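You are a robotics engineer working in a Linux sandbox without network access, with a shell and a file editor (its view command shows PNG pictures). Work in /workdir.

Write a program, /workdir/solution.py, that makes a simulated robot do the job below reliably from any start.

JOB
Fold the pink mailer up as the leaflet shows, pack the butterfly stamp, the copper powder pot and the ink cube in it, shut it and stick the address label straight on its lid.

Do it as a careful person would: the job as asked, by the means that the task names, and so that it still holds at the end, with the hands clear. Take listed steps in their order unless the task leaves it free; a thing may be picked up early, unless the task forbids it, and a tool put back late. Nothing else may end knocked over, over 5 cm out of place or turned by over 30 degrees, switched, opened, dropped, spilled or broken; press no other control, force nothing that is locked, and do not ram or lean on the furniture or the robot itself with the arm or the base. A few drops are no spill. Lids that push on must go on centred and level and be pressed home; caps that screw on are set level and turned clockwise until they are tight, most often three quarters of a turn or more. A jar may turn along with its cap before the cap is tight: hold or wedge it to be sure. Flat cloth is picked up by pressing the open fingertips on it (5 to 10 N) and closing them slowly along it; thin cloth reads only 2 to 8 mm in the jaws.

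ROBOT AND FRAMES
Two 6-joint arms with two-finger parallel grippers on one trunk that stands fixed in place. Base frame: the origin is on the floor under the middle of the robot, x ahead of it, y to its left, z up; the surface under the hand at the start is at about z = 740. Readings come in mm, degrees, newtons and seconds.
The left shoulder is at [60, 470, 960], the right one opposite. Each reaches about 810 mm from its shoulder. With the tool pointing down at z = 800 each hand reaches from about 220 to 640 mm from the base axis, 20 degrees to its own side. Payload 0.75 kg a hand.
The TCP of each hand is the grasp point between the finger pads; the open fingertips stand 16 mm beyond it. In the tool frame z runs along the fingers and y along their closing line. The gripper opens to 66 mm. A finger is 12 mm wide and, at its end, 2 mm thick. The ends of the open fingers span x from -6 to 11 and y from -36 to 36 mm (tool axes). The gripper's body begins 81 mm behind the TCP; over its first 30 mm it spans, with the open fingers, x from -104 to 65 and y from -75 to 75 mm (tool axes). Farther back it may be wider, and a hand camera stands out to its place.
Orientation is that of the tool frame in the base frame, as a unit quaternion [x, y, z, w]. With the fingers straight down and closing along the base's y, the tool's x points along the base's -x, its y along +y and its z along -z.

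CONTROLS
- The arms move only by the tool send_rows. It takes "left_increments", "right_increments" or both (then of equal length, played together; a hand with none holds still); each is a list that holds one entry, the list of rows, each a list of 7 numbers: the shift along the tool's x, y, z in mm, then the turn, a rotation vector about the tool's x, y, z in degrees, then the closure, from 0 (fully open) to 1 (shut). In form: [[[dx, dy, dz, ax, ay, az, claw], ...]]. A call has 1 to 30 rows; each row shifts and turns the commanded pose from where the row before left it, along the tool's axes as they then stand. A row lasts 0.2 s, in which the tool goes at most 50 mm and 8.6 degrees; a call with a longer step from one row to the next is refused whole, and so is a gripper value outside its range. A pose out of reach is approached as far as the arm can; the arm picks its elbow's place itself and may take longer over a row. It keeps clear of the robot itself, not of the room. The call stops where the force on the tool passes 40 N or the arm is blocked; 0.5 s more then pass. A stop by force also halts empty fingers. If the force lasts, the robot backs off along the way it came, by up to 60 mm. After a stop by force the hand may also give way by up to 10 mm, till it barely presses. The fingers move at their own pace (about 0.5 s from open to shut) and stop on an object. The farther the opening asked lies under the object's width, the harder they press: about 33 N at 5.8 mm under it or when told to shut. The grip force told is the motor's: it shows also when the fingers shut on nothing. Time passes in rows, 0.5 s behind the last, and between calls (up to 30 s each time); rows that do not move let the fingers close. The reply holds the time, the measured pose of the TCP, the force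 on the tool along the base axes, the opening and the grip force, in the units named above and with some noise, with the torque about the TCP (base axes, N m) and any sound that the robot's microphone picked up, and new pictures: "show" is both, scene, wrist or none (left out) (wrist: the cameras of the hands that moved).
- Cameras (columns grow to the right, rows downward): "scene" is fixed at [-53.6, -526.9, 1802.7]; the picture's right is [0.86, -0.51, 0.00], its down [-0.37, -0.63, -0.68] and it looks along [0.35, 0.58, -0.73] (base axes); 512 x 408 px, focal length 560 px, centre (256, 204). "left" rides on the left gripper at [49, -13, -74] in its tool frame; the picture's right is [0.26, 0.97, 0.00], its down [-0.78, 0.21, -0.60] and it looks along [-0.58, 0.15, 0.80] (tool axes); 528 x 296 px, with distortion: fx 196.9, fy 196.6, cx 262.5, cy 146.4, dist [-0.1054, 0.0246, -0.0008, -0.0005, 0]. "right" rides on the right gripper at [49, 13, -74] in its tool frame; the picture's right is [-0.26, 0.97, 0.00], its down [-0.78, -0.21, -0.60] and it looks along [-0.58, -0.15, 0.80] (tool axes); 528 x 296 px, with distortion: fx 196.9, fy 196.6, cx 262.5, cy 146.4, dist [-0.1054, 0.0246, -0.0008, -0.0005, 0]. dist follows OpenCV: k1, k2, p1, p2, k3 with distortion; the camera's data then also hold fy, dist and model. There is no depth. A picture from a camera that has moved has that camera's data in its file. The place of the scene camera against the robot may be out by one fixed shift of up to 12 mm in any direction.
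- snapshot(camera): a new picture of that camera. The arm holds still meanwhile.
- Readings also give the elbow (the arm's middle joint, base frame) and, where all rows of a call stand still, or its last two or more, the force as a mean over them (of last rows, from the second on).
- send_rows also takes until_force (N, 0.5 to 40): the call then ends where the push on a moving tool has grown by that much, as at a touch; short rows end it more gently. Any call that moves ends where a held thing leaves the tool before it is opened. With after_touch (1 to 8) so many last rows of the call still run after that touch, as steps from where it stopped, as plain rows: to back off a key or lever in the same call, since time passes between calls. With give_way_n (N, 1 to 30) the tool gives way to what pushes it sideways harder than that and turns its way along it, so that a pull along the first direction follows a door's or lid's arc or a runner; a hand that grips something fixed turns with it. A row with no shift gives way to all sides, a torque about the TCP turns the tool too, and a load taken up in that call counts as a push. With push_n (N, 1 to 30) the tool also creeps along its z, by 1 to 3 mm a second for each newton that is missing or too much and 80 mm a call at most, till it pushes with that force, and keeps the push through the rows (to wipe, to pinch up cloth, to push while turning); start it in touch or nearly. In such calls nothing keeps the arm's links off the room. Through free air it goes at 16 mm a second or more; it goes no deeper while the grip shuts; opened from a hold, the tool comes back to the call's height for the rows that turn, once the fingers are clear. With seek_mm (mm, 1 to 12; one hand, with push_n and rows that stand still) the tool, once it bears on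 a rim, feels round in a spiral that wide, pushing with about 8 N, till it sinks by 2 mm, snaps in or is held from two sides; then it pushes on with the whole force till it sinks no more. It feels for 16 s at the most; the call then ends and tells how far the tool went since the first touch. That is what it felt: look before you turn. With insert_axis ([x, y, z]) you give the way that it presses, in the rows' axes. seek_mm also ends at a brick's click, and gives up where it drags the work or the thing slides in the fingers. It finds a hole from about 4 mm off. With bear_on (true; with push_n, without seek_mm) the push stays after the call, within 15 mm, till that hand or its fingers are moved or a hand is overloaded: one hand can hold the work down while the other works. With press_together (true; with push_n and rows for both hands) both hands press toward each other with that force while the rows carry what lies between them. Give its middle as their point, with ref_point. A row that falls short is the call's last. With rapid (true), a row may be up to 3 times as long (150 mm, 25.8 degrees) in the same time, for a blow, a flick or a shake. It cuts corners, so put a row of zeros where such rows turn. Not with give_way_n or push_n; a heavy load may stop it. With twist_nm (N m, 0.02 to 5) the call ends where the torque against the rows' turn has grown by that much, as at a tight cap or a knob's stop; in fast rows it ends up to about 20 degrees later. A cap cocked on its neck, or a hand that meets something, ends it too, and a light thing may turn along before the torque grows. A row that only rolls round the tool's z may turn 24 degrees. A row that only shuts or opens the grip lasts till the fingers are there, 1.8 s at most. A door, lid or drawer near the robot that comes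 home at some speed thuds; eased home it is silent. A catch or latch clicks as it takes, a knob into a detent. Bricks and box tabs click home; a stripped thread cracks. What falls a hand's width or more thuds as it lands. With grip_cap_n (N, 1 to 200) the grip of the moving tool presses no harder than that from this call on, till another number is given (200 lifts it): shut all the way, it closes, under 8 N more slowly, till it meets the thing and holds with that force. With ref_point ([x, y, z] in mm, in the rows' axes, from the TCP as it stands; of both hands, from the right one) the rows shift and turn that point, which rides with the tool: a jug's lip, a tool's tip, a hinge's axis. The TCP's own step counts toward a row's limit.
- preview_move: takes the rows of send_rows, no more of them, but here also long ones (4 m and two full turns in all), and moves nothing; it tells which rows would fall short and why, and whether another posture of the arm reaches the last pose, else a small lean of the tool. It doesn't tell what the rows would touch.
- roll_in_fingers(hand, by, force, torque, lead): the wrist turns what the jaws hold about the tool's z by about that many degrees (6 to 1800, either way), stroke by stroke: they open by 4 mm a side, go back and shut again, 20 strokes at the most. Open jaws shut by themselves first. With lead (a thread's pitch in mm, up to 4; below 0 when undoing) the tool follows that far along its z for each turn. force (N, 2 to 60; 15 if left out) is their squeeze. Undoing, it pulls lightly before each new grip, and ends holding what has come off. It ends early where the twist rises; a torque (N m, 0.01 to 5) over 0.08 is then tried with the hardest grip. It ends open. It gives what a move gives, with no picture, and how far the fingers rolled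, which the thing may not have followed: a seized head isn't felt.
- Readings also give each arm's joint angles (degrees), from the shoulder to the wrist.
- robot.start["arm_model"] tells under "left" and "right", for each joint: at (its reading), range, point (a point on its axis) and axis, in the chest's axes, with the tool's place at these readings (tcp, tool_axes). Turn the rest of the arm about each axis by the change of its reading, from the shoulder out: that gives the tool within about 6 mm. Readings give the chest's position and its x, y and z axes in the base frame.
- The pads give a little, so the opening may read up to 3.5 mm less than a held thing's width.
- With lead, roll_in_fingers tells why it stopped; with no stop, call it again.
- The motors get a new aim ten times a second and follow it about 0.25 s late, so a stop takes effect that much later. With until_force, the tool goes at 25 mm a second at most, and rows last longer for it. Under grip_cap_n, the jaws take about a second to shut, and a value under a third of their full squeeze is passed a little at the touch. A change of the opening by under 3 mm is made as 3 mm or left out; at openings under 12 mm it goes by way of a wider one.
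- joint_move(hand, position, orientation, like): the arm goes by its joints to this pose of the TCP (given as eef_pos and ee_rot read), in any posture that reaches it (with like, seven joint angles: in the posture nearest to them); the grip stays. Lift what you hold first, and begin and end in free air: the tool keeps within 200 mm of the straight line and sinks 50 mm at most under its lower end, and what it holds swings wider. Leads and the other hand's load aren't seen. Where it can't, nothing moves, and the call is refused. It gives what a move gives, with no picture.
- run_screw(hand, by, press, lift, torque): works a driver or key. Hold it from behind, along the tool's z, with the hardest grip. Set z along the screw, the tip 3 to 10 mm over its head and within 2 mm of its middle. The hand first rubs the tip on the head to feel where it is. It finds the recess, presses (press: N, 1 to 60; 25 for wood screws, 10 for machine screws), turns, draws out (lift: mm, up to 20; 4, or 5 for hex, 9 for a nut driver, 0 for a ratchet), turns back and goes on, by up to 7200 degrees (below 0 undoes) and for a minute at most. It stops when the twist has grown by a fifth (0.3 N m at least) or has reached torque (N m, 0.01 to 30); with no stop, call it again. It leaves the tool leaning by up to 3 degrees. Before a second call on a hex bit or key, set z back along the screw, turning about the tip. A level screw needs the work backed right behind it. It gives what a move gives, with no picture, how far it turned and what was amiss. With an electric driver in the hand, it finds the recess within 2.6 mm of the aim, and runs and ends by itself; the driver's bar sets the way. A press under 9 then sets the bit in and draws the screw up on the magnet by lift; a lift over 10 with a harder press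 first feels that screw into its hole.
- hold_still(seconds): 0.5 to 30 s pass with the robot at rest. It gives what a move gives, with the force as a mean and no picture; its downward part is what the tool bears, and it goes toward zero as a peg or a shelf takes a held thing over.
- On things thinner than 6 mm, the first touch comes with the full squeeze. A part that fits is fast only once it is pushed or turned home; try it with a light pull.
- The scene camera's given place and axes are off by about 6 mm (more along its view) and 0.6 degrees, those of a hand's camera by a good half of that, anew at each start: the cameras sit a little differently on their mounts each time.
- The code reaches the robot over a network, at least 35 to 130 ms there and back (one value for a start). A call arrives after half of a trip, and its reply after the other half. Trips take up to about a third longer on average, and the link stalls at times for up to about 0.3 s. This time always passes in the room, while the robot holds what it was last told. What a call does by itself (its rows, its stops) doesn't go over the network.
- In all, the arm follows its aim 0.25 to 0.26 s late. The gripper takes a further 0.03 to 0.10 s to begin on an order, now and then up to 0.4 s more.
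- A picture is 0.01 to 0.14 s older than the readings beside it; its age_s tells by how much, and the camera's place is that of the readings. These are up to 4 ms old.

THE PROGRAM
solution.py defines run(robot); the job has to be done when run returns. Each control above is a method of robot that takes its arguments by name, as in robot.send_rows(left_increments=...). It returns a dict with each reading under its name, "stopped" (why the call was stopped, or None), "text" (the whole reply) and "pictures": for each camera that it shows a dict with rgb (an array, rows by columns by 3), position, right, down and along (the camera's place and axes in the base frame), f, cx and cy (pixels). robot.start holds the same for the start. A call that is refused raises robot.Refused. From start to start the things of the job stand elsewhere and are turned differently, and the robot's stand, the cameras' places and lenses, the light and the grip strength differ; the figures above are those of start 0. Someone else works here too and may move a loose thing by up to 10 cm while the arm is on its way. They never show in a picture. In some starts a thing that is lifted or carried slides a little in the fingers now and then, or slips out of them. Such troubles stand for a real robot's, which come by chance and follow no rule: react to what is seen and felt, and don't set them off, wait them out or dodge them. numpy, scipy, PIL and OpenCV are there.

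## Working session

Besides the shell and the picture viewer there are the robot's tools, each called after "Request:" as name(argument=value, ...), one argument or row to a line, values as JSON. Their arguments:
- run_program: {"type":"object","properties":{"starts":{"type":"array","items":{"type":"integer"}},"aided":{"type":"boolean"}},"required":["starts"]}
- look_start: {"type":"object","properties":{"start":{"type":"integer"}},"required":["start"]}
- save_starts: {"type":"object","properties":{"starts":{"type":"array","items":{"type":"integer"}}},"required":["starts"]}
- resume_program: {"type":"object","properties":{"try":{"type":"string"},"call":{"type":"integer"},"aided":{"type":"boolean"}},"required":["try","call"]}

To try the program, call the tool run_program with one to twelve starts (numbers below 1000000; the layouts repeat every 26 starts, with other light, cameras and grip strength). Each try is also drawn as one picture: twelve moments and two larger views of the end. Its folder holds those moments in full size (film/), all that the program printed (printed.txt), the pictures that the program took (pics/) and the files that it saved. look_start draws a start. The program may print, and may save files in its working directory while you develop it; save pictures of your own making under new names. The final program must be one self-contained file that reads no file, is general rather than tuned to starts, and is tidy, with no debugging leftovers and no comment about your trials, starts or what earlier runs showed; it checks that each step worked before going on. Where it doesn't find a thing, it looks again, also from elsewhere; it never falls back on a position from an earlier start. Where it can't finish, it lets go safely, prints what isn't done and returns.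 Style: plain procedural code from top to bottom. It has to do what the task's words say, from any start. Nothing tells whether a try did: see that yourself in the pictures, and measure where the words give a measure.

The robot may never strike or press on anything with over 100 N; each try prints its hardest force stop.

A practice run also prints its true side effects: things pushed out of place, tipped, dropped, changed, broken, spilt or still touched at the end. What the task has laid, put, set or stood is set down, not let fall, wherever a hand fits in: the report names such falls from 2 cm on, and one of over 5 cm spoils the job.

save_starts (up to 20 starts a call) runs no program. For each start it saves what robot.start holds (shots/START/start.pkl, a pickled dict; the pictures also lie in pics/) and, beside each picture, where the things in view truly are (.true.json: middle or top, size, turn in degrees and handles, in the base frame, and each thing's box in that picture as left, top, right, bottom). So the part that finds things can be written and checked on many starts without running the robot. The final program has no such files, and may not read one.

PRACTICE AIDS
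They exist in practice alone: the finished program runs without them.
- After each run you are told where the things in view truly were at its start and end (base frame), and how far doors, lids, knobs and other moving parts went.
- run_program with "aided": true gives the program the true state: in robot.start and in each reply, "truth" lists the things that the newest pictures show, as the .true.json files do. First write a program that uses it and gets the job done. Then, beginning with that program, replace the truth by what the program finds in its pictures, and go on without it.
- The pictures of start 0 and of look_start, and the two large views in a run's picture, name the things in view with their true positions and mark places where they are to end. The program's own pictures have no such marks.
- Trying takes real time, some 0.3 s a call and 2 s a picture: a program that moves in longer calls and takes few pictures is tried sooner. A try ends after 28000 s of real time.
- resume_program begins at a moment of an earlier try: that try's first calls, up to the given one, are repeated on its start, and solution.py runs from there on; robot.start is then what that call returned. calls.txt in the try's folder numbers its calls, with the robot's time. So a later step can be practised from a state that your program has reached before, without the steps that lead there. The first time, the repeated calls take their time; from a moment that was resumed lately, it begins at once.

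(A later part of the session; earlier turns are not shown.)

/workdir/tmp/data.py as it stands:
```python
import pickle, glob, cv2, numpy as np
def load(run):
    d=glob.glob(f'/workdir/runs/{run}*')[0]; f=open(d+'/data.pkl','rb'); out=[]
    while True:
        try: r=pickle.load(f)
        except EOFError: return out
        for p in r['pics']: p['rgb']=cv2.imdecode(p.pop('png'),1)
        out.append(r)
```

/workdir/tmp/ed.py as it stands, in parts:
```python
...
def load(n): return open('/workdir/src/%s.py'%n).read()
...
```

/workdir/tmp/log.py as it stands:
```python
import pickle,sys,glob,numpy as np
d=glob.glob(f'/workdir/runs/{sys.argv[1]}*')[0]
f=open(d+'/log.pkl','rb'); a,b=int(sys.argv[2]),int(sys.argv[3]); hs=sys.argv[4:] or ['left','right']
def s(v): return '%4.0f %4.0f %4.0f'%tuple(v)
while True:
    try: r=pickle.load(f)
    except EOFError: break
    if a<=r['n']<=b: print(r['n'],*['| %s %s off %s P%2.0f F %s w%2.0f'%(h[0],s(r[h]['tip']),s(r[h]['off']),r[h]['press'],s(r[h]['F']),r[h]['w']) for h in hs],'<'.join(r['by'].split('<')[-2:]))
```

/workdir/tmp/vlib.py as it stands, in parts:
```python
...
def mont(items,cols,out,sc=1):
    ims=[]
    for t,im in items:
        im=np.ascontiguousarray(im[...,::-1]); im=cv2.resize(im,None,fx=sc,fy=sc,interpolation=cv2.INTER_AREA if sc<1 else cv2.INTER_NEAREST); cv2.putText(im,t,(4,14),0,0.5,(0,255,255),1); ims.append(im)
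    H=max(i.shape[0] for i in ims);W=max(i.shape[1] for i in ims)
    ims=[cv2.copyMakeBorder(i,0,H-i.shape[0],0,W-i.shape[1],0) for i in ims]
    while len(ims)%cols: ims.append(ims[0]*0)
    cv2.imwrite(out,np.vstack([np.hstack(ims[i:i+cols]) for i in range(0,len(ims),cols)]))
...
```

```bash
cd /workdir && python3 tmp/log.py 067_start10 406 432 left | cut -c1-88; echo; python3 tmp/log.py 067_start10 458 479 left | cut -c1-88; echo; python3 tmp/log.py 067_start16 424 444 left | cut -c1-88; grep -n "TEXT" runs/067_start10/notes.txt | awk '$2>400 && $2<550' | cut -c1-200; ls runs/067_start10/pics | wc -l; ls runs/067_start10/pics | head -4
```

```text
406 | l -350  190   48 off    1   -0    3 P 0 F   -2   -3    4 w66 pick_up<pack:1679
407 | l -350  191   46 off    1    0    1 P 0 F    1    2    4 w66 pick_up<pack:1679
408 | l -350  191   46 off    1    0    1 P 0 F   -5  -17    1 w66 pick_up<pack:1679
409 | l -352  190    8 off   -1    0    0 P 0 F    1   -1    4 w66 pick_up<pack:1679
410 | l -352  190    7 off   -0    1   -1 P 0 F    3    7    5 w39 pick_up<pack:1679
411 | l -352  189   71 off   -1   -1   -4 P 0 F   -0   -1   -6 w39 descend<pack:1680
412 | l -199  -33   79 off    1    2    4 P 0 F    7    7   -4 w39 descend<pack:1680
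413 | l -200  -34   78 off   -0    1    3 P 0 F    2    1    2 w39 descend<pack:1680
414 | l -199  -34   78 off    1    1    3 P 0 F   -3   -2    4 w39 descend<pack:1680
415 | l -199  -35   77 off    1    0    2 P 0 F   -5   -4    2 w39 descend<pack:1680
417 | l   26  -24   71 off   -1    1   -4 P 0 F  -17   -7    2 w39 glide<pack:1683
418 | l   27    2   66 off   -1   -0   -5 P 0 F  -17  -10   -0 w39 settle<pack:1684
419 | l   26    2   64 off   -2    0   -7 P 0 F   16    8   -4 w39 settle<pack:1684
420 | l   28    3   70 off    0    1   -1 P 0 F   13    8   -5 w39 settle<pack:1684
421 | l   29    3   26 off    1    1    5 P 0 F    0   -1    2 w39 set_down<pack:1685
422 | l   30    2   25 off    2   -0    4 P 0 F    2   -0    3 w39 set_down<pack:1685
423 | l   27    2   18 off   -1   -0   -2 P 0 F    4    0    6 w39 set_down<pack:1685
424 | l   29    4   18 off    1    2    7 P 2 F    8    3   16 w39 set_down<pack:1685
425 | l   25    2    6 off   -3   -1   -5 P 2 F   -2   -1    3 w48 set_down<pack:1685
426 | l   27    4   72 off   -1    2   -3 P 0 F   -1   -1   -5 w48 set_down<pack:1685
427 | l   29  -20   90 off    1    0   -0 P 0 F   17    9   -3 w66 glide<pack:1687
429 | l -205  -40  103 off   -4   -6    3 P 0 F    9    6   -3 w66 glide<pack:1689
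430 | l -152  -78  202 off   -2    1    2 P 0 F    1   -0   -5 w66 place_tray<pack:1675

458 | l -263   79   45 off    2    1    0 P 0 F   -5   -6    3 w66 pick_up<pack:1679
459 | l -266   77   42 off   -1   -2   -3 P 0 F    6    7   -3 w66 pick_up<pack:1679
460 | l -266   80   45 off   -0    2    0 P 0 F   -1   -2   -4 w66 pick_up<pack:1679
461 | l -266   79   14 off   -1    0    0 P 0 F   -1   -1    3 w66 pick_up<pack:1679
462 | l -265   79   14 off   -0    1   -0 P 0 F   -1   -2    3 w43 pick_up<pack:1679
463 | l -267   78   79 off   -2    1   -2 P 0 F   -1   -1   -7 w43 descend<pack:1680
464 | l -200  -34   81 off   -0    1   -0 P 0 F    7    5   -4 w43 descend<pack:1680
465 | l -201  -36   80 off   -1   -1   -1 P 0 F    5    5   -5 w43 descend<pack:1680
467 | l  -33  -24   81 off    0    2    0 P 0 F  -11   -4    2 w43 glide<pack:1683
468 | l  -34   30   76 off   -1    1   -1 P 0 F  -11   -6    2 w43 settle<pack:1684
469 | l  -34   27   74 off   -1   -2   -3 P 0 F   12    6   -4 w43 settle<pack:1684
470 | l  -33   30   76 off   -0    2   -1 P 0 F    1   -0   -5 w43 settle<pack:1684
471 | l  -33   34   41 off    0    6   14 P 0 F  -13   -6   15 w43 set_down<pack:1685
472 | l  -30   35   41 off    3    7   14 P 0 F  -14   -7   21 w43 set_down<pack:1685
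473 | l  -30   35   39 off    3    7   12 P 0 F   -3    2   25 w43 set_down<pack:1685
474 | l  -28   33   23 off    5    4    7 P 2 F    3    4   29 w41 set_down<pack:1685
475 | l  -34   26    5 off   -1   -3  -11 P 2 F    5    4   18 w51 set_down<pack:1685
476 | l  -39   19   40 off   -6   -9  -35 P 0 F   -1   -0   -6 w50 set_down<pack:1685
477 | l  -35  -22   83 off   -2   -2   -7 P 0 F   10    6   -4 w65 glide<pack:1687
479 | l -201  -36  102 off    1   -2    2 P 0 F    8    5   -3 w65 glide<pack:1689

424 | l -200  -33  113 off   -0    2    3 P 0 F    2    2    5 w66 descend<pack:1678
425 | l -199  -35  101 off    1    0    1 P 0 F    2    2    5 w66 descend<pack:1678
426 | l -156   96   98 off  -18  -62   -3 P 0 F   -9  -11   -1 w66 pick_up<pack:1679
427 | l -136  157   96 off    2   -2   -4 P 0 F   -8  -14    1 w66 pick_up<pack:1679
428 | l -137  157   60 off    0   -1   -2 P 0 F    1    0    2 w66 pick_up<pack:1679
429 | l -139  158   60 off   -1   -0   -2 P 0 F    9   17   -4 w66 pick_up<pack:1679
430 | l -136  160   67 off    1    1    5 P 0 F   -7  -11   -2 w66 pick_up<pack:1679
432 | l -138  159   46 off    0    0    1 P 0 F    2    3    3 w66 pick_up<pack:1679
433 | l -138  158   46 off    0   -0    1 P 0 F   -9  -16    2 w66 pick_up<pack:1679
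434 | l -139  158    4 off   -1   -1   -4 P 0 F   -3   -5    3 w66 pick_up<pack:1679
435 | l -138  160    9 off   -0    1    1 P 0 F    5   10   -6 w66 pick_up<pack:1679
436 | l -138  159    7 off   -0    0   -1 P 0 F    9   15   -4 w66 pick_up<pack:1679
437 | l -138  158    6 off   -0   -1   -1 P 0 F    6   11    1 w49 pick_up<pack:1679
438 | l -139  158   73 off   -1   -0   -2 P 0 F    1    2   -5 w49 descend<pack:1680
439 | l -181   26   75 off   19   61    0 P 0 F    8    9   -4 w49 descend<pack:1680
440 | l -200  -34   77 off   -0    1    2 P 0 F    8    7   -4 w49 descend<pack:1680
441 | l -200  -36   78 off    0   -0    3 P 0 F   -6   -6    0 w49 descend<pack:1680
442 | l -199  -33   78 off    1    2    3 P 0 F   -6   -7    1 w49 descend<pack:1680
443 | l -201  -35   74 off   -1    0   -1 P 0 F    2    1    4 w49 descend<pack:1680
284
000_left.json
000_left.png
000_right.json
000_right.png
```

```bash
cd /workdir/tmp && rm -f m.png; python3 - <<'EOF'
from vlib import *
D=load_run('067_start10'); it=[]
for r in D:
    for p in r['pics']:
        if p['n'] in (415,416,428,431,432,457,465,466,478,490,544,547,548): it.append(('%d %s'%(p['n'],p['hand']),p['rgb'][:260,90:440]))
print([t for t,_ in it]); mont(it[:12],4,'m.png')
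EOF
ls m.png
```

```text
['416 right', '428 left', '431 left', '432 right', '457 left', '466 right', '478 left', '490 left', '544 left', '547 left', '548 right']
m.png
```

View /workdir/tmp/m.png

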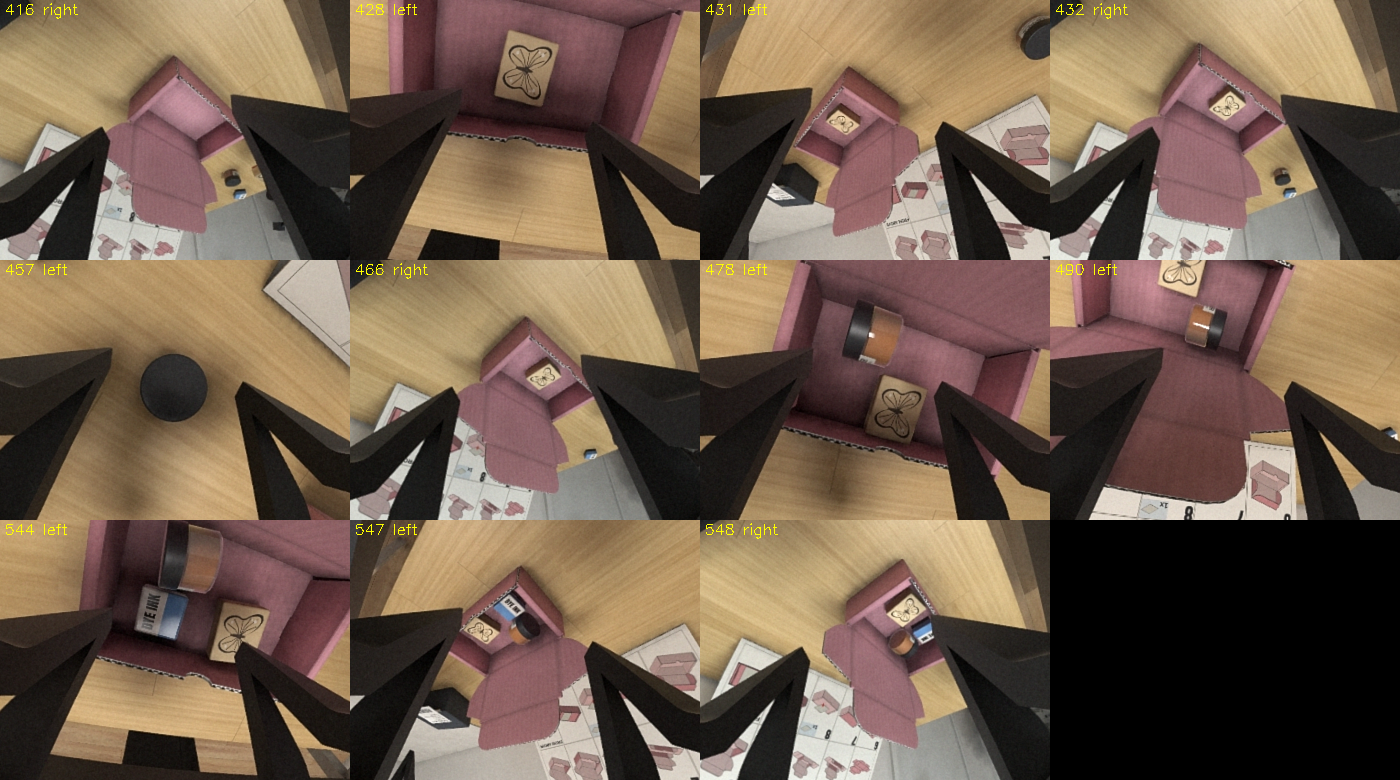

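```bash
cd /workdir/tmp && python3 - <<'EOF'
import pickle,glob,numpy as np
for d in sorted(glob.glob('/workdir/runs/06[567]*')):
    try: f=open(d+'/log.pkl','rb')
    except: continue
    L=[]
    while True:
        try: L.append(pickle.load(f))
        except EOFError: break
    s=''
    for a,b in zip(L,L[1:]):
        if b['by'].startswith('grip<set_down'): s+='  %s z%.0f off%+.0f w%.0f'%('P' if 'pack' in a['by'] else 'C',a['left']['tip'][2],a['left']['off'][2],a['left']['w'])
    if s: print(d[-11:],s)
EOF
```

```text
/065_start0   P z12 off+1 w39  P z16 off-1 w42  P z11 off+1 w36
065_start15   P z9 off-2 w39  P z17 off+0 w41  P z18 off+7 w35
065_start16   C z8 off+0 w39  P z7 off-4 w39  P z18 off+1 w43
/065_start2   P z10 off-0 w39  P z16 off-1 w41  P z17 off+6 w36
/065_start5   C z14 off+0 w41  C z8 off+0 w36  P z9 off-1 w49  P z15 off-1 w41  P z10 off-1 w36
/065_start8   C z6 off-2 w49  P z12 off+2 w49  P z19 off+2 w43  P z11 off+1 w35
066_start14   P z11 off-0 w39  P z19 off+2 w41  P z11 off+0 w35
066_start16   C z8 off-1 w39
066_start23   C z7 off-1 w39
/066_start7   P z12 off+1 w49  P z16 off-1 w43  P z11 off+0 w35
/067_start1   P z8 off-3 w39  P z18 off+1 w42  P z10 off-0 w35
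067_start10   P z18 off+7 w39  P z23 off+7 w41  P z5 off-6 w36
067_start16   C z6 off-2 w39  P z8 off-3 w49  P z16 off-0 w43  P z10 off-1 w35
067_start22   P z9 off-2 w39  P z17 off-0 w42  P z14 off+3 w35
067_start23   C z6 off-2 w39  P z9 off-2 w39  P z15 off-2 w41  P z10 off-0 w35
```

```bash
cd /workdir && wc src/*.py && cat src/a_motion.py
```

```text
  411  2519 16831 src/a_motion.py
  441  3199 21849 src/b_vision.py
 1008  6211 43534 src/c_job.py
  192  1163  9232 src/dev.py
 2052 13092 91446 total
"""Fold the pink mailer, pack the stamp, the pot and the ink cube, shut the lid and stick the label on.

The mailer's own frame has its origin in the middle of the base, u across the width and v toward the lid.
"""
import re

import cv2
import numpy as np
from scipy.optimize import least_squares, minimize
from scipy.spatial import cKDTree
from scipy.spatial.transform import Rotation

HANDS = ('left', 'right')
SIDE = {'left': -1, 'right': 1}
JOINTS = [0, 1, 3, 4, 5, 6]
STIFFNESS = np.array([137, 210, 315, 51, 106, 20]) * 1000.0  # N mm per radian
TABLE = 740.0
CARD = 2.8
TIP = np.array([4.0, 0.0, 16.0])  # between the fingertips, in the tool's frame
UP = np.array([0.0, 0.0, 1.0])
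LID = 54.5  # v of the upright lid
FEEDER = 75.0  # height of the label in its feeder
LABEL_U = 22.0  # u of the label's middle on the lid
STAMP, POT, CUBE, LABEL, TRAY = 'butterfly stamp', 'copper powder pot', 'ink cube', 'address label', 'tray'
# size, place in the tray (u, v), the hand's pitch and the fingertips' height over the thing's foot
ITEMS = {STAMP: dict(size=np.array([50.0, 40, 24]), goal=(28, 0), pitch=16, grip=8),
         POT: dict(size=np.array([44.0, 44, 36]), goal=(-33, 22), pitch=30, grip=14),
         CUBE: dict(size=np.array([36.0, 36, 21]), goal=(-33, -22), pitch=10, grip=8)}
# each thing as boxes (middle, half size) about the middle of its top; the tray's are about the middle of its base
SHAPES = {name: [(-item['size'] * UP / 2, item['size'] / 2)] for name, item in ITEMS.items()}
SHAPES[LABEL] = [((0, 40, -38), (58, 53, 38)), ((0, -29, -2), (36, 17, 3))]
SHAPES[TRAY] = [((0, 0, 28), (90, 53, 28)), ((0, 52, 105), (122, 2, 46)), ((0, 52, 178), (73, 2, 27))]
STAGES = ('left', 'right', 'back', 'front', 'right ear', 'left ear', 'right side', 'left side', 'tray')
S = {}  # all that is known of the robot, the mailer and the other things


class Failed(Exception):
    """A move or a step did not work."""


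# ---------------------------------------------------------------- geometry and kinematics

def rotv(v):
    a = float(np.sqrt(v[0] * v[0] + v[1] * v[1] + v[2] * v[2]))
    if a < 1e-12:
        return np.eye(3)
    x, y, z = v[0] / a, v[1] / a, v[2] / a
    c, s = np.cos(a), np.sin(a)
    k = 1 - c
    return np.array([[c + x * x * k, x * y * k - z * s, x * z * k + y * s],
                     [x * y * k + z * s, c + y * y * k, y * z * k - x * s],
                     [x * z * k - y * s, y * z * k + x * s, c + z * z * k]])


def logr(R):
    return Rotation.from_matrix(R).as_rotvec()


def Rz(angle):
    return rotv([0, 0, np.radians(angle)])


def sin(angle):
    return np.sin(np.radians(angle))


def cos(angle):
    return np.cos(np.radians(angle))


def wrap(angle):
    return (angle + 180) % 360 - 180


def heading(azimuth):
    return np.array([cos(azimuth), sin(azimuth), 0])


def square(M):
    U, _, V = np.linalg.svd(np.asarray(M, float))
    return U @ V


def other(h):
    return HANDS[1 - HANDS.index(h)]


def fk(arm, q):
    """Place and axes of the tool, and a point and the direction of each joint's axis."""
    R, t, points, axes = np.eye(3), np.zeros(3), [], []
    for i in range(6):
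        p, a = R @ arm['point'][i] + t, R @ arm['axis'][i]
        points.append(p)
        axes.append(a)
        Q = rotv(a * (q[i] - arm['at'][i]))
        R, t = Q @ R, Q @ (t - p) + p
    return R @ arm['tcp'] + t, R @ arm['axes'], np.array(points), np.array(axes)


def ik(arm, p, R, q):
    """Joint angles near q for a pose, and by how much they miss it."""
    q = np.array(q, float)
    for _ in range(60):
        p0, R0, points, axes = fk(arm, q)
        e = np.r_[p - p0, 200 * logr(R @ R0.T)]
        if np.linalg.norm(e) < 0.03:
            break
        J = np.vstack([np.cross(axes, p0 - points).T, 200 * axes.T])
        d = np.linalg.solve(J.T @ J + 10 * np.eye(6), J.T @ e)
        q = np.clip(q + d * min(1, 0.3 / np.abs(d).max()), arm['range'][:, 0], arm['range'][:, 1])
    return q, np.linalg.norm(e)


def tips_at(arm, p, q):
    """The joint angles q with the first three changed so that the fingertips are at p."""
    q = q.copy()
    for _ in range(5):
        tcp, R, points, axes = fk(arm, q)
        J = np.cross(axes[:3], tcp + R @ TIP - points[:3]).T
        q[:3] += np.linalg.solve(J.T @ J + 100 * np.eye(3), J.T @ (p - tcp - R @ TIP))
    return q


def stretched(h, p, R):
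    """Hand axes leaned by up to a few degrees more where the arm would otherwise be too short."""
    d = p - 216 * R[:, 2] - S[h]['point'][1]
    axis = np.cross(R[:, 2], d / np.linalg.norm(d))
    return rotv(axis * np.clip(np.linalg.norm(d) - 590, 0, 20) / 216 / max(axis @ axis, 0.3)) @ R


def posture(h, p, R):
    """Joint angles that put the fingertips at p, with the elbow up and the wrist bent down."""
    arm, R = S[h], stretched(h, p, R)
    d = p - 216 * R[:, 2] - arm['point'][1]
    seed = np.array([SIDE[h] * np.arctan2(d[1], d[0]), 0.4, 1.6, 0, 1.0, 0])
    _, R0, _, axes = fk(arm, seed)
    seed[5] = logr(R0.T @ R)[2] * (axes[5] @ R0[:, 2])
    q, miss = ik(dict(arm, range=arm['range'] * [[1], [1], [1], [1], [1], [3]]), p - R @ TIP, R, seed)
    q[5] = np.radians(wrap(np.degrees(q[5])))
    if miss > 1 or q[2] < np.radians(20) or abs(q[5]) > np.radians(171):
        raise Failed('the %s hand cannot reach %s' % (h, np.round(p)))
    return q


def hand_axes(azimuth, tilt, roll=0.0):
    """Tool leaning by `tilt` from plumb with its tip toward `azimuth`; roll 0 has the camera below the fingers."""
    return Rz(azimuth) @ rotv([0, -np.radians(tilt), 0]) @ np.diag([-1.0, 1, -1]) @ Rz(roll)


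def hand_balls(h, width):
    """The hand as balls (x, y, z, radius) in the tool's frame."""
    finger = ((4, 2, 11, 5), (3, 7, -10, 10), (2, 11, -38, 16), (0, 10, -65, 20))
    return np.array([(x, k * (width / 2 + y), z, r) for k in (-1, 1) for x, y, z, r in finger]
                    + [(0, -54, -102, 23), (0, 54, -102, 23), (0, -25, -104, 28), (0, 25, -104, 28),
                       (-78, 0, -112, 30), (-45, 0, -135, 25), (50, 13 * SIDE[h], -80, 16),
                       (30, 13 * SIDE[h], -100, 14), (0, 0, -140, 38), (0, 0, -190, 36)], float)


# ---------------------------------------------------------------- moving the soft arms

def take(reply):
    """Note what a reply tells."""
    S['reply'] = reply
    S['clicked'] = S['clicked'] or 'click' in reply['text']
    for h in HANDS:
        arm = S[h]
        arm['read'] = np.array(reply[h + '_eef_pos']), Rotation.from_quat(reply[h + '_ee_rot']).as_matrix()
        arm['q'] = ik(arm, *arm['read'], np.radians(np.array(reply[h + '_joint angles'])[JOINTS]))[0]
        arm['width'] = reply[h + '_gripper_width']
    return reply


def setup(robot):
    S.clear()
    S.update(robot=robot, place=np.array([370.0, 0, -90]), fold=dict.fromkeys(PANELS, 0.0), creases=[], latched=[], heel=0,
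             clicked=False, seen={}, carrying=None)
    S['label tilt'] = 45
    chest = np.array([0, 0, 960.0])
    for h in HANDS:
        model = robot.start['arm_model'][h]
        axis = np.array(model['axis'])[JOINTS]
        S[h] = dict(at=np.radians(np.array(model['at'])[JOINTS]), range=np.radians(np.array(model['range'])[JOINTS]),
                    point=np.array(model['point'])[JOINTS] + chest, axis=axis / np.linalg.norm(axis, axis=1)[:, None],
                    tcp=np.array(model['tcp']) + chest, axes=square(np.array(model['tool_axes']).T),
                    zero=np.zeros(6), mount=np.zeros(6), bias=np.zeros(6), way=np.zeros(6), press=0.0, holds=None)
    take(robot.start)
    for h in HANDS:
        S[h].update(cmd=S[h]['read'], aim=S[h]['q'].copy(), opening=min(66.0, S[h]['width']))


def where(h, point=TIP):
    """Where a point of the hand is, and the hand's axes."""
    p, R = fk(S[h], S[h]['q'] + S[h]['zero'])[:2]
    return p + R @ point, R


def aimed(h):
    """Where the fingertips were sent to, and the hand's axes."""
    p, R = fk(S[h], S[h]['aim'] + S[h]['zero'])[:2]
    return p + R @ TIP, R


def fingertip(R, width, finger):
    """The inner edge of the lower (1) or upper (-1) fingertip in the tool's frame."""
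    return TIP - [0, finger * np.sign(R[2, 1]) * width / 2, 0]


def key(p, R, width=None, press=0.0, finger=0):
    """A pose with the opening and the downward force wanted there; p places the middle of the tips or one of them."""
    if finger:
        p = p - R @ (fingertip(R, width, finger) - TIP)
    return np.asarray(p, float), R, width, float(press)


def between(h, keys, step, turn):
    """One key for each row on the way from the hand's aim through the given keys."""
    way, marks = [aimed(h) + (S[h]['opening'], S[h]['press'])], [0.0]
    for p, R, width, press in keys:
        p0, R0, width0, press0 = way[-1]
        way.append((p, R, width0 if width is None else width, press))
        marks.append(marks[-1] + max(np.linalg.norm(p - p0) / step, np.degrees(np.linalg.norm(logr(R0.T @ R))) / turn,
                                     abs(press - press0) / 2.5, 1e-6))
    times = list(np.linspace(0, marks[-1], int(np.ceil(marks[-1])) + 1)[1:])
    if len(times) > 2 and step > 8:
        times[-1:] = marks[-1] - np.array([0.45, 0.15, 0.04, 0])
    rows = []
    for t in times:
        i = int(np.clip(np.searchsorted(marks, t), 1, len(marks) - 1))
        a, b, f = way[i - 1], way[i], (t - marks[i - 1]) / (marks[i] - marks[i - 1])
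        rows.append((a[0] + f * (b[0] - a[0]), a[1] @ rotv(f * logr(a[1].T @ b[1])),
                     a[2] + f * (b[2] - a[2]), a[3] + f * (b[3] - a[3])))
    return rows


def solve(h, keys):
    """Joint readings, opening and press for each of a run of close keys."""
    arm, path = S[h], []
    q = arm['aim'] + arm['zero']
    for p, R, width, press in keys:
        before, R = q[3], stretched(h, p, R)
        q, miss = ik(arm, p - R @ TIP, R, q)
        spin = q[3] - before - np.clip(q[3] - before, -0.15, 0.15)
        if abs(q[4]) < 0.2:  # the wrist is nearly straight: lean a little rather than spin the forearm
            q, miss = tips_at(arm, p, q + [0, 0, 0, -spin, q[4] * (np.cos(spin) - 1), spin]), 0
        if miss > 1 or q[2] < np.radians(20):
            raise Failed('the %s hand cannot reach %s' % (h, np.round(p)))
        path.append((q - arm['zero'], width, press))
    return path


def wind_up(arm, q, press):
    """How far the joints must be led beyond q for the fingertips to press down with that force."""
    p, R, points, axes = fk(arm, q)
    return np.cross(axes, p + R @ TIP - points) @ (-press * UP) / STIFFNESS


def give(h, force):
    """How far the fingertips must be led beyond a place to push there with that force."""
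    p, R, points, axes = fk(S[h], S[h]['aim'])
    J = np.cross(axes, p + R @ TIP - points)
    return J.T @ (J @ force / STIFFNESS)


def friction(arm, q):
    """How far each joint trails its command."""
    p, _, points, _ = fk(arm, q)
    reach = np.linalg.norm((points[4] - points[1])[:2]) + 0.3 * np.linalg.norm((p - points[1])[:2])
    return np.radians([0.19, 0.0015 * reach - 0.02, 0.43, 0.14, 0.24, 0.21])


def commands(h, path):
    """Commanded poses and closures along a path, with the joints' friction and the wanted press fed forward."""
    arm = S[h]
    goals, last = [], arm['aim'] + wind_up(arm, arm['aim'], arm['press'])
    for aim, width, press in path:
        q = aim + wind_up(arm, aim, press)
        arm['way'] = np.clip(arm['way'] + np.degrees(q - last) / 0.05, -1, 1)
        lead = arm['bias'] + arm['way'] * friction(arm, aim)
        claw = float(np.clip(1 - width / 66, 0, 1))
        if not goals:
            goals.append(fk(arm, last + lead)[:2] + (claw,))
        goals.append(fk(arm, q + lead)[:2] + (claw,))
        arm.update(aim=aim.copy(), opening=width, press=press)
        last = q
    return goals


def rows_to(h, p, R, claw):
    """Rows that take the commanded pose to a goal."""
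    p0, R0 = S[h]['cmd']
    turn = logr(R0.T @ R)
    n = int(max(1, np.ceil(np.linalg.norm(p - p0) / 49), np.ceil(np.degrees(np.linalg.norm(turn)) / 8.5)))
    S[h]['cmd'] = (p, R)
    return [np.r_[(R0 @ rotv(turn * i / n)).T @ (p - p0) / n, np.degrees(turn) / n, claw].tolist() for i in range(n)]


def learn(arm, share):
    """Take a share of what the joints fall short of their aim as their bias."""
    error = np.clip(arm['bias'] + share * (arm['aim'] - arm['q']), -0.04, 0.04) - arm['bias']
    arm.update(bias=arm['bias'] + error, aim=arm['aim'] - error)


def send(rows, **options):
    """Send rows for one or both hands and tell why they were stopped, if they were."""
    stopped = take(S['robot'].send_rows(**{h + '_increments': [r] for h, r in rows.items()}, **options))['stopped']
    if stopped:
        for h in HANDS:
            S[h]['cmd'] = S[h]['read']
    return stopped


def play(paths, free=False, **options):
    """Send equally long paths of one or both hands. A move through free air teaches the joints' bias."""
    before = {h: S[h]['q'].copy() for h in paths}
    goals = {h: commands(h, path) for h, path in paths.items()}
    k, n, stops = 0, max(len(g) for g in goals.values()), 0
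    while k < n:
        rows, index = {h: [] for h in paths}, []
        while k < n and len(index) < 25:
            group = {h: rows_to(h, *goals[h][k]) for h in paths}
            m = max(len(g) for g in group.values())
            for h, g in group.items():
                rows[h] += g + [[0.0] * 6 + g[-1][6:]] * (m - len(g))
            index += [k] * m
            k += 1
        stopped = send(rows, **options)
        if stopped:
            row, stops = re.search(r'row (\d+)', stopped), stops + 1
            moving = any(h + ' hand' in stopped for h in paths)
            if not row or stops > 2 or (S['carrying'] if 'left the tool' in stopped else moving):
                for h in paths:
                    S[h].update(aim=S[h]['q'].copy(), way=np.zeros(6), press=0.0)
                raise Failed(stopped)
            for h in set(HANDS) - set(paths):  # the hand that holds the mailer bears down anew
                if S[h]['press']:
                    glide(h, [key(*aimed(h), None, max(4, S[h]['press'] - 3))])
            k = index[int(row.group(1)) - 1]
    for h in paths:
        arm = S[h]
        if abs(arm['q'][3] - arm['aim'][3]) > 0.3:
            arm['aim'] = ik(arm, *fk(arm, arm['aim'])[:2], arm['q'])[0]
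        if free:
            learn(arm, 0.8 * (np.abs(arm['way']) > 0.99) * ((arm['q'] - before[h]) * arm['way'] > np.radians(0.1)))


def glide(h, keys, step=5.0, turn=5.0, free=False):
    """Move on straight lines through keys, by at most `step` mm and `turn` degrees a row."""
    play({h: solve(h, between(h, keys, step, turn))}, free)


def travel(h, goal):
    """Go through free air to a key, the tips on the straight line, the wrist turning by its joints."""
    arm = S[h]
    p, R, width, _ = goal
    q0, q1, p0 = arm['aim'] + arm['zero'], posture(h, p, R), aimed(h)[0]
    n = int(np.ceil(max(np.linalg.norm(p - p0) / 35, np.degrees(np.abs(q1 - q0).max()) / 7, 1)))
    path = []
    for t in np.r_[np.arange(1, n), n - 0.45, n - 0.15, n - 0.04, n] / n:
        q = q0 + t * (q1 - q0)
        line = tips_at(arm, p0 + t * (p - p0), q)
        q = line if np.abs(line - q).max() < 0.6 and line[2] > np.radians(20) else q
        path.append((q - arm['zero'], arm['opening'] if width is None else width, 0.0))
    play({h: path}, True)


def settle(h, goal):
    """Glide through free air to a key and make up for what the joints fall short."""
    glide(h, [goal], 15, 7, True)
    for _ in range(2):
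        if np.linalg.norm(where(h)[0] - goal[0]) > 1.5:
            learn(S[h], 0.5)
            glide(h, [goal], 4, 2, True)


def over(goal, height):
    """The key straight above another, at least at that height over the table."""
    return (np.r_[goal[0][:2], max(TABLE + height, goal[0][2])],) + goal[1:3] + (0.0,)


def in_reach(h, goal):
    """A key drawn toward the shoulder, should it lie beyond the arm's reach."""
    d = goal[0] - 216 * goal[1][:, 2] - S[h]['point'][1]
    return (goal[0] - d * max(0, 1 - 588 / np.linalg.norm(d)),) + goal[1:]


def rise(h, height=110.0):
    here = key(*aimed(h))
    if S[h]['press'] or here[0][2] < TABLE + height - 5:
        glide(h, [here, in_reach(h, over(here, height))], 15, free=True)


def descend(h, goal, height=110.0):
    """Travel at a height to the place above a key and come down on it."""
    rise(h, height)
    travel(h, in_reach(h, over(goal, height)))
    settle(h, goal)


def grip(h, width, **options):
    play({h: [(S[h]['aim'], width, S[h]['press'])]}, **options)


def let_go(h, width=26, back=60):
    """Open the fingers and draw them back along their length."""
    p, R = aimed(h)
    glide(h, [key(p, R)])
    grip(h, width, grip_cap_n=200)
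    S[h]['holds'] = None
    glide(h, [key(p - back * R[:, 2], R)], 15)
```

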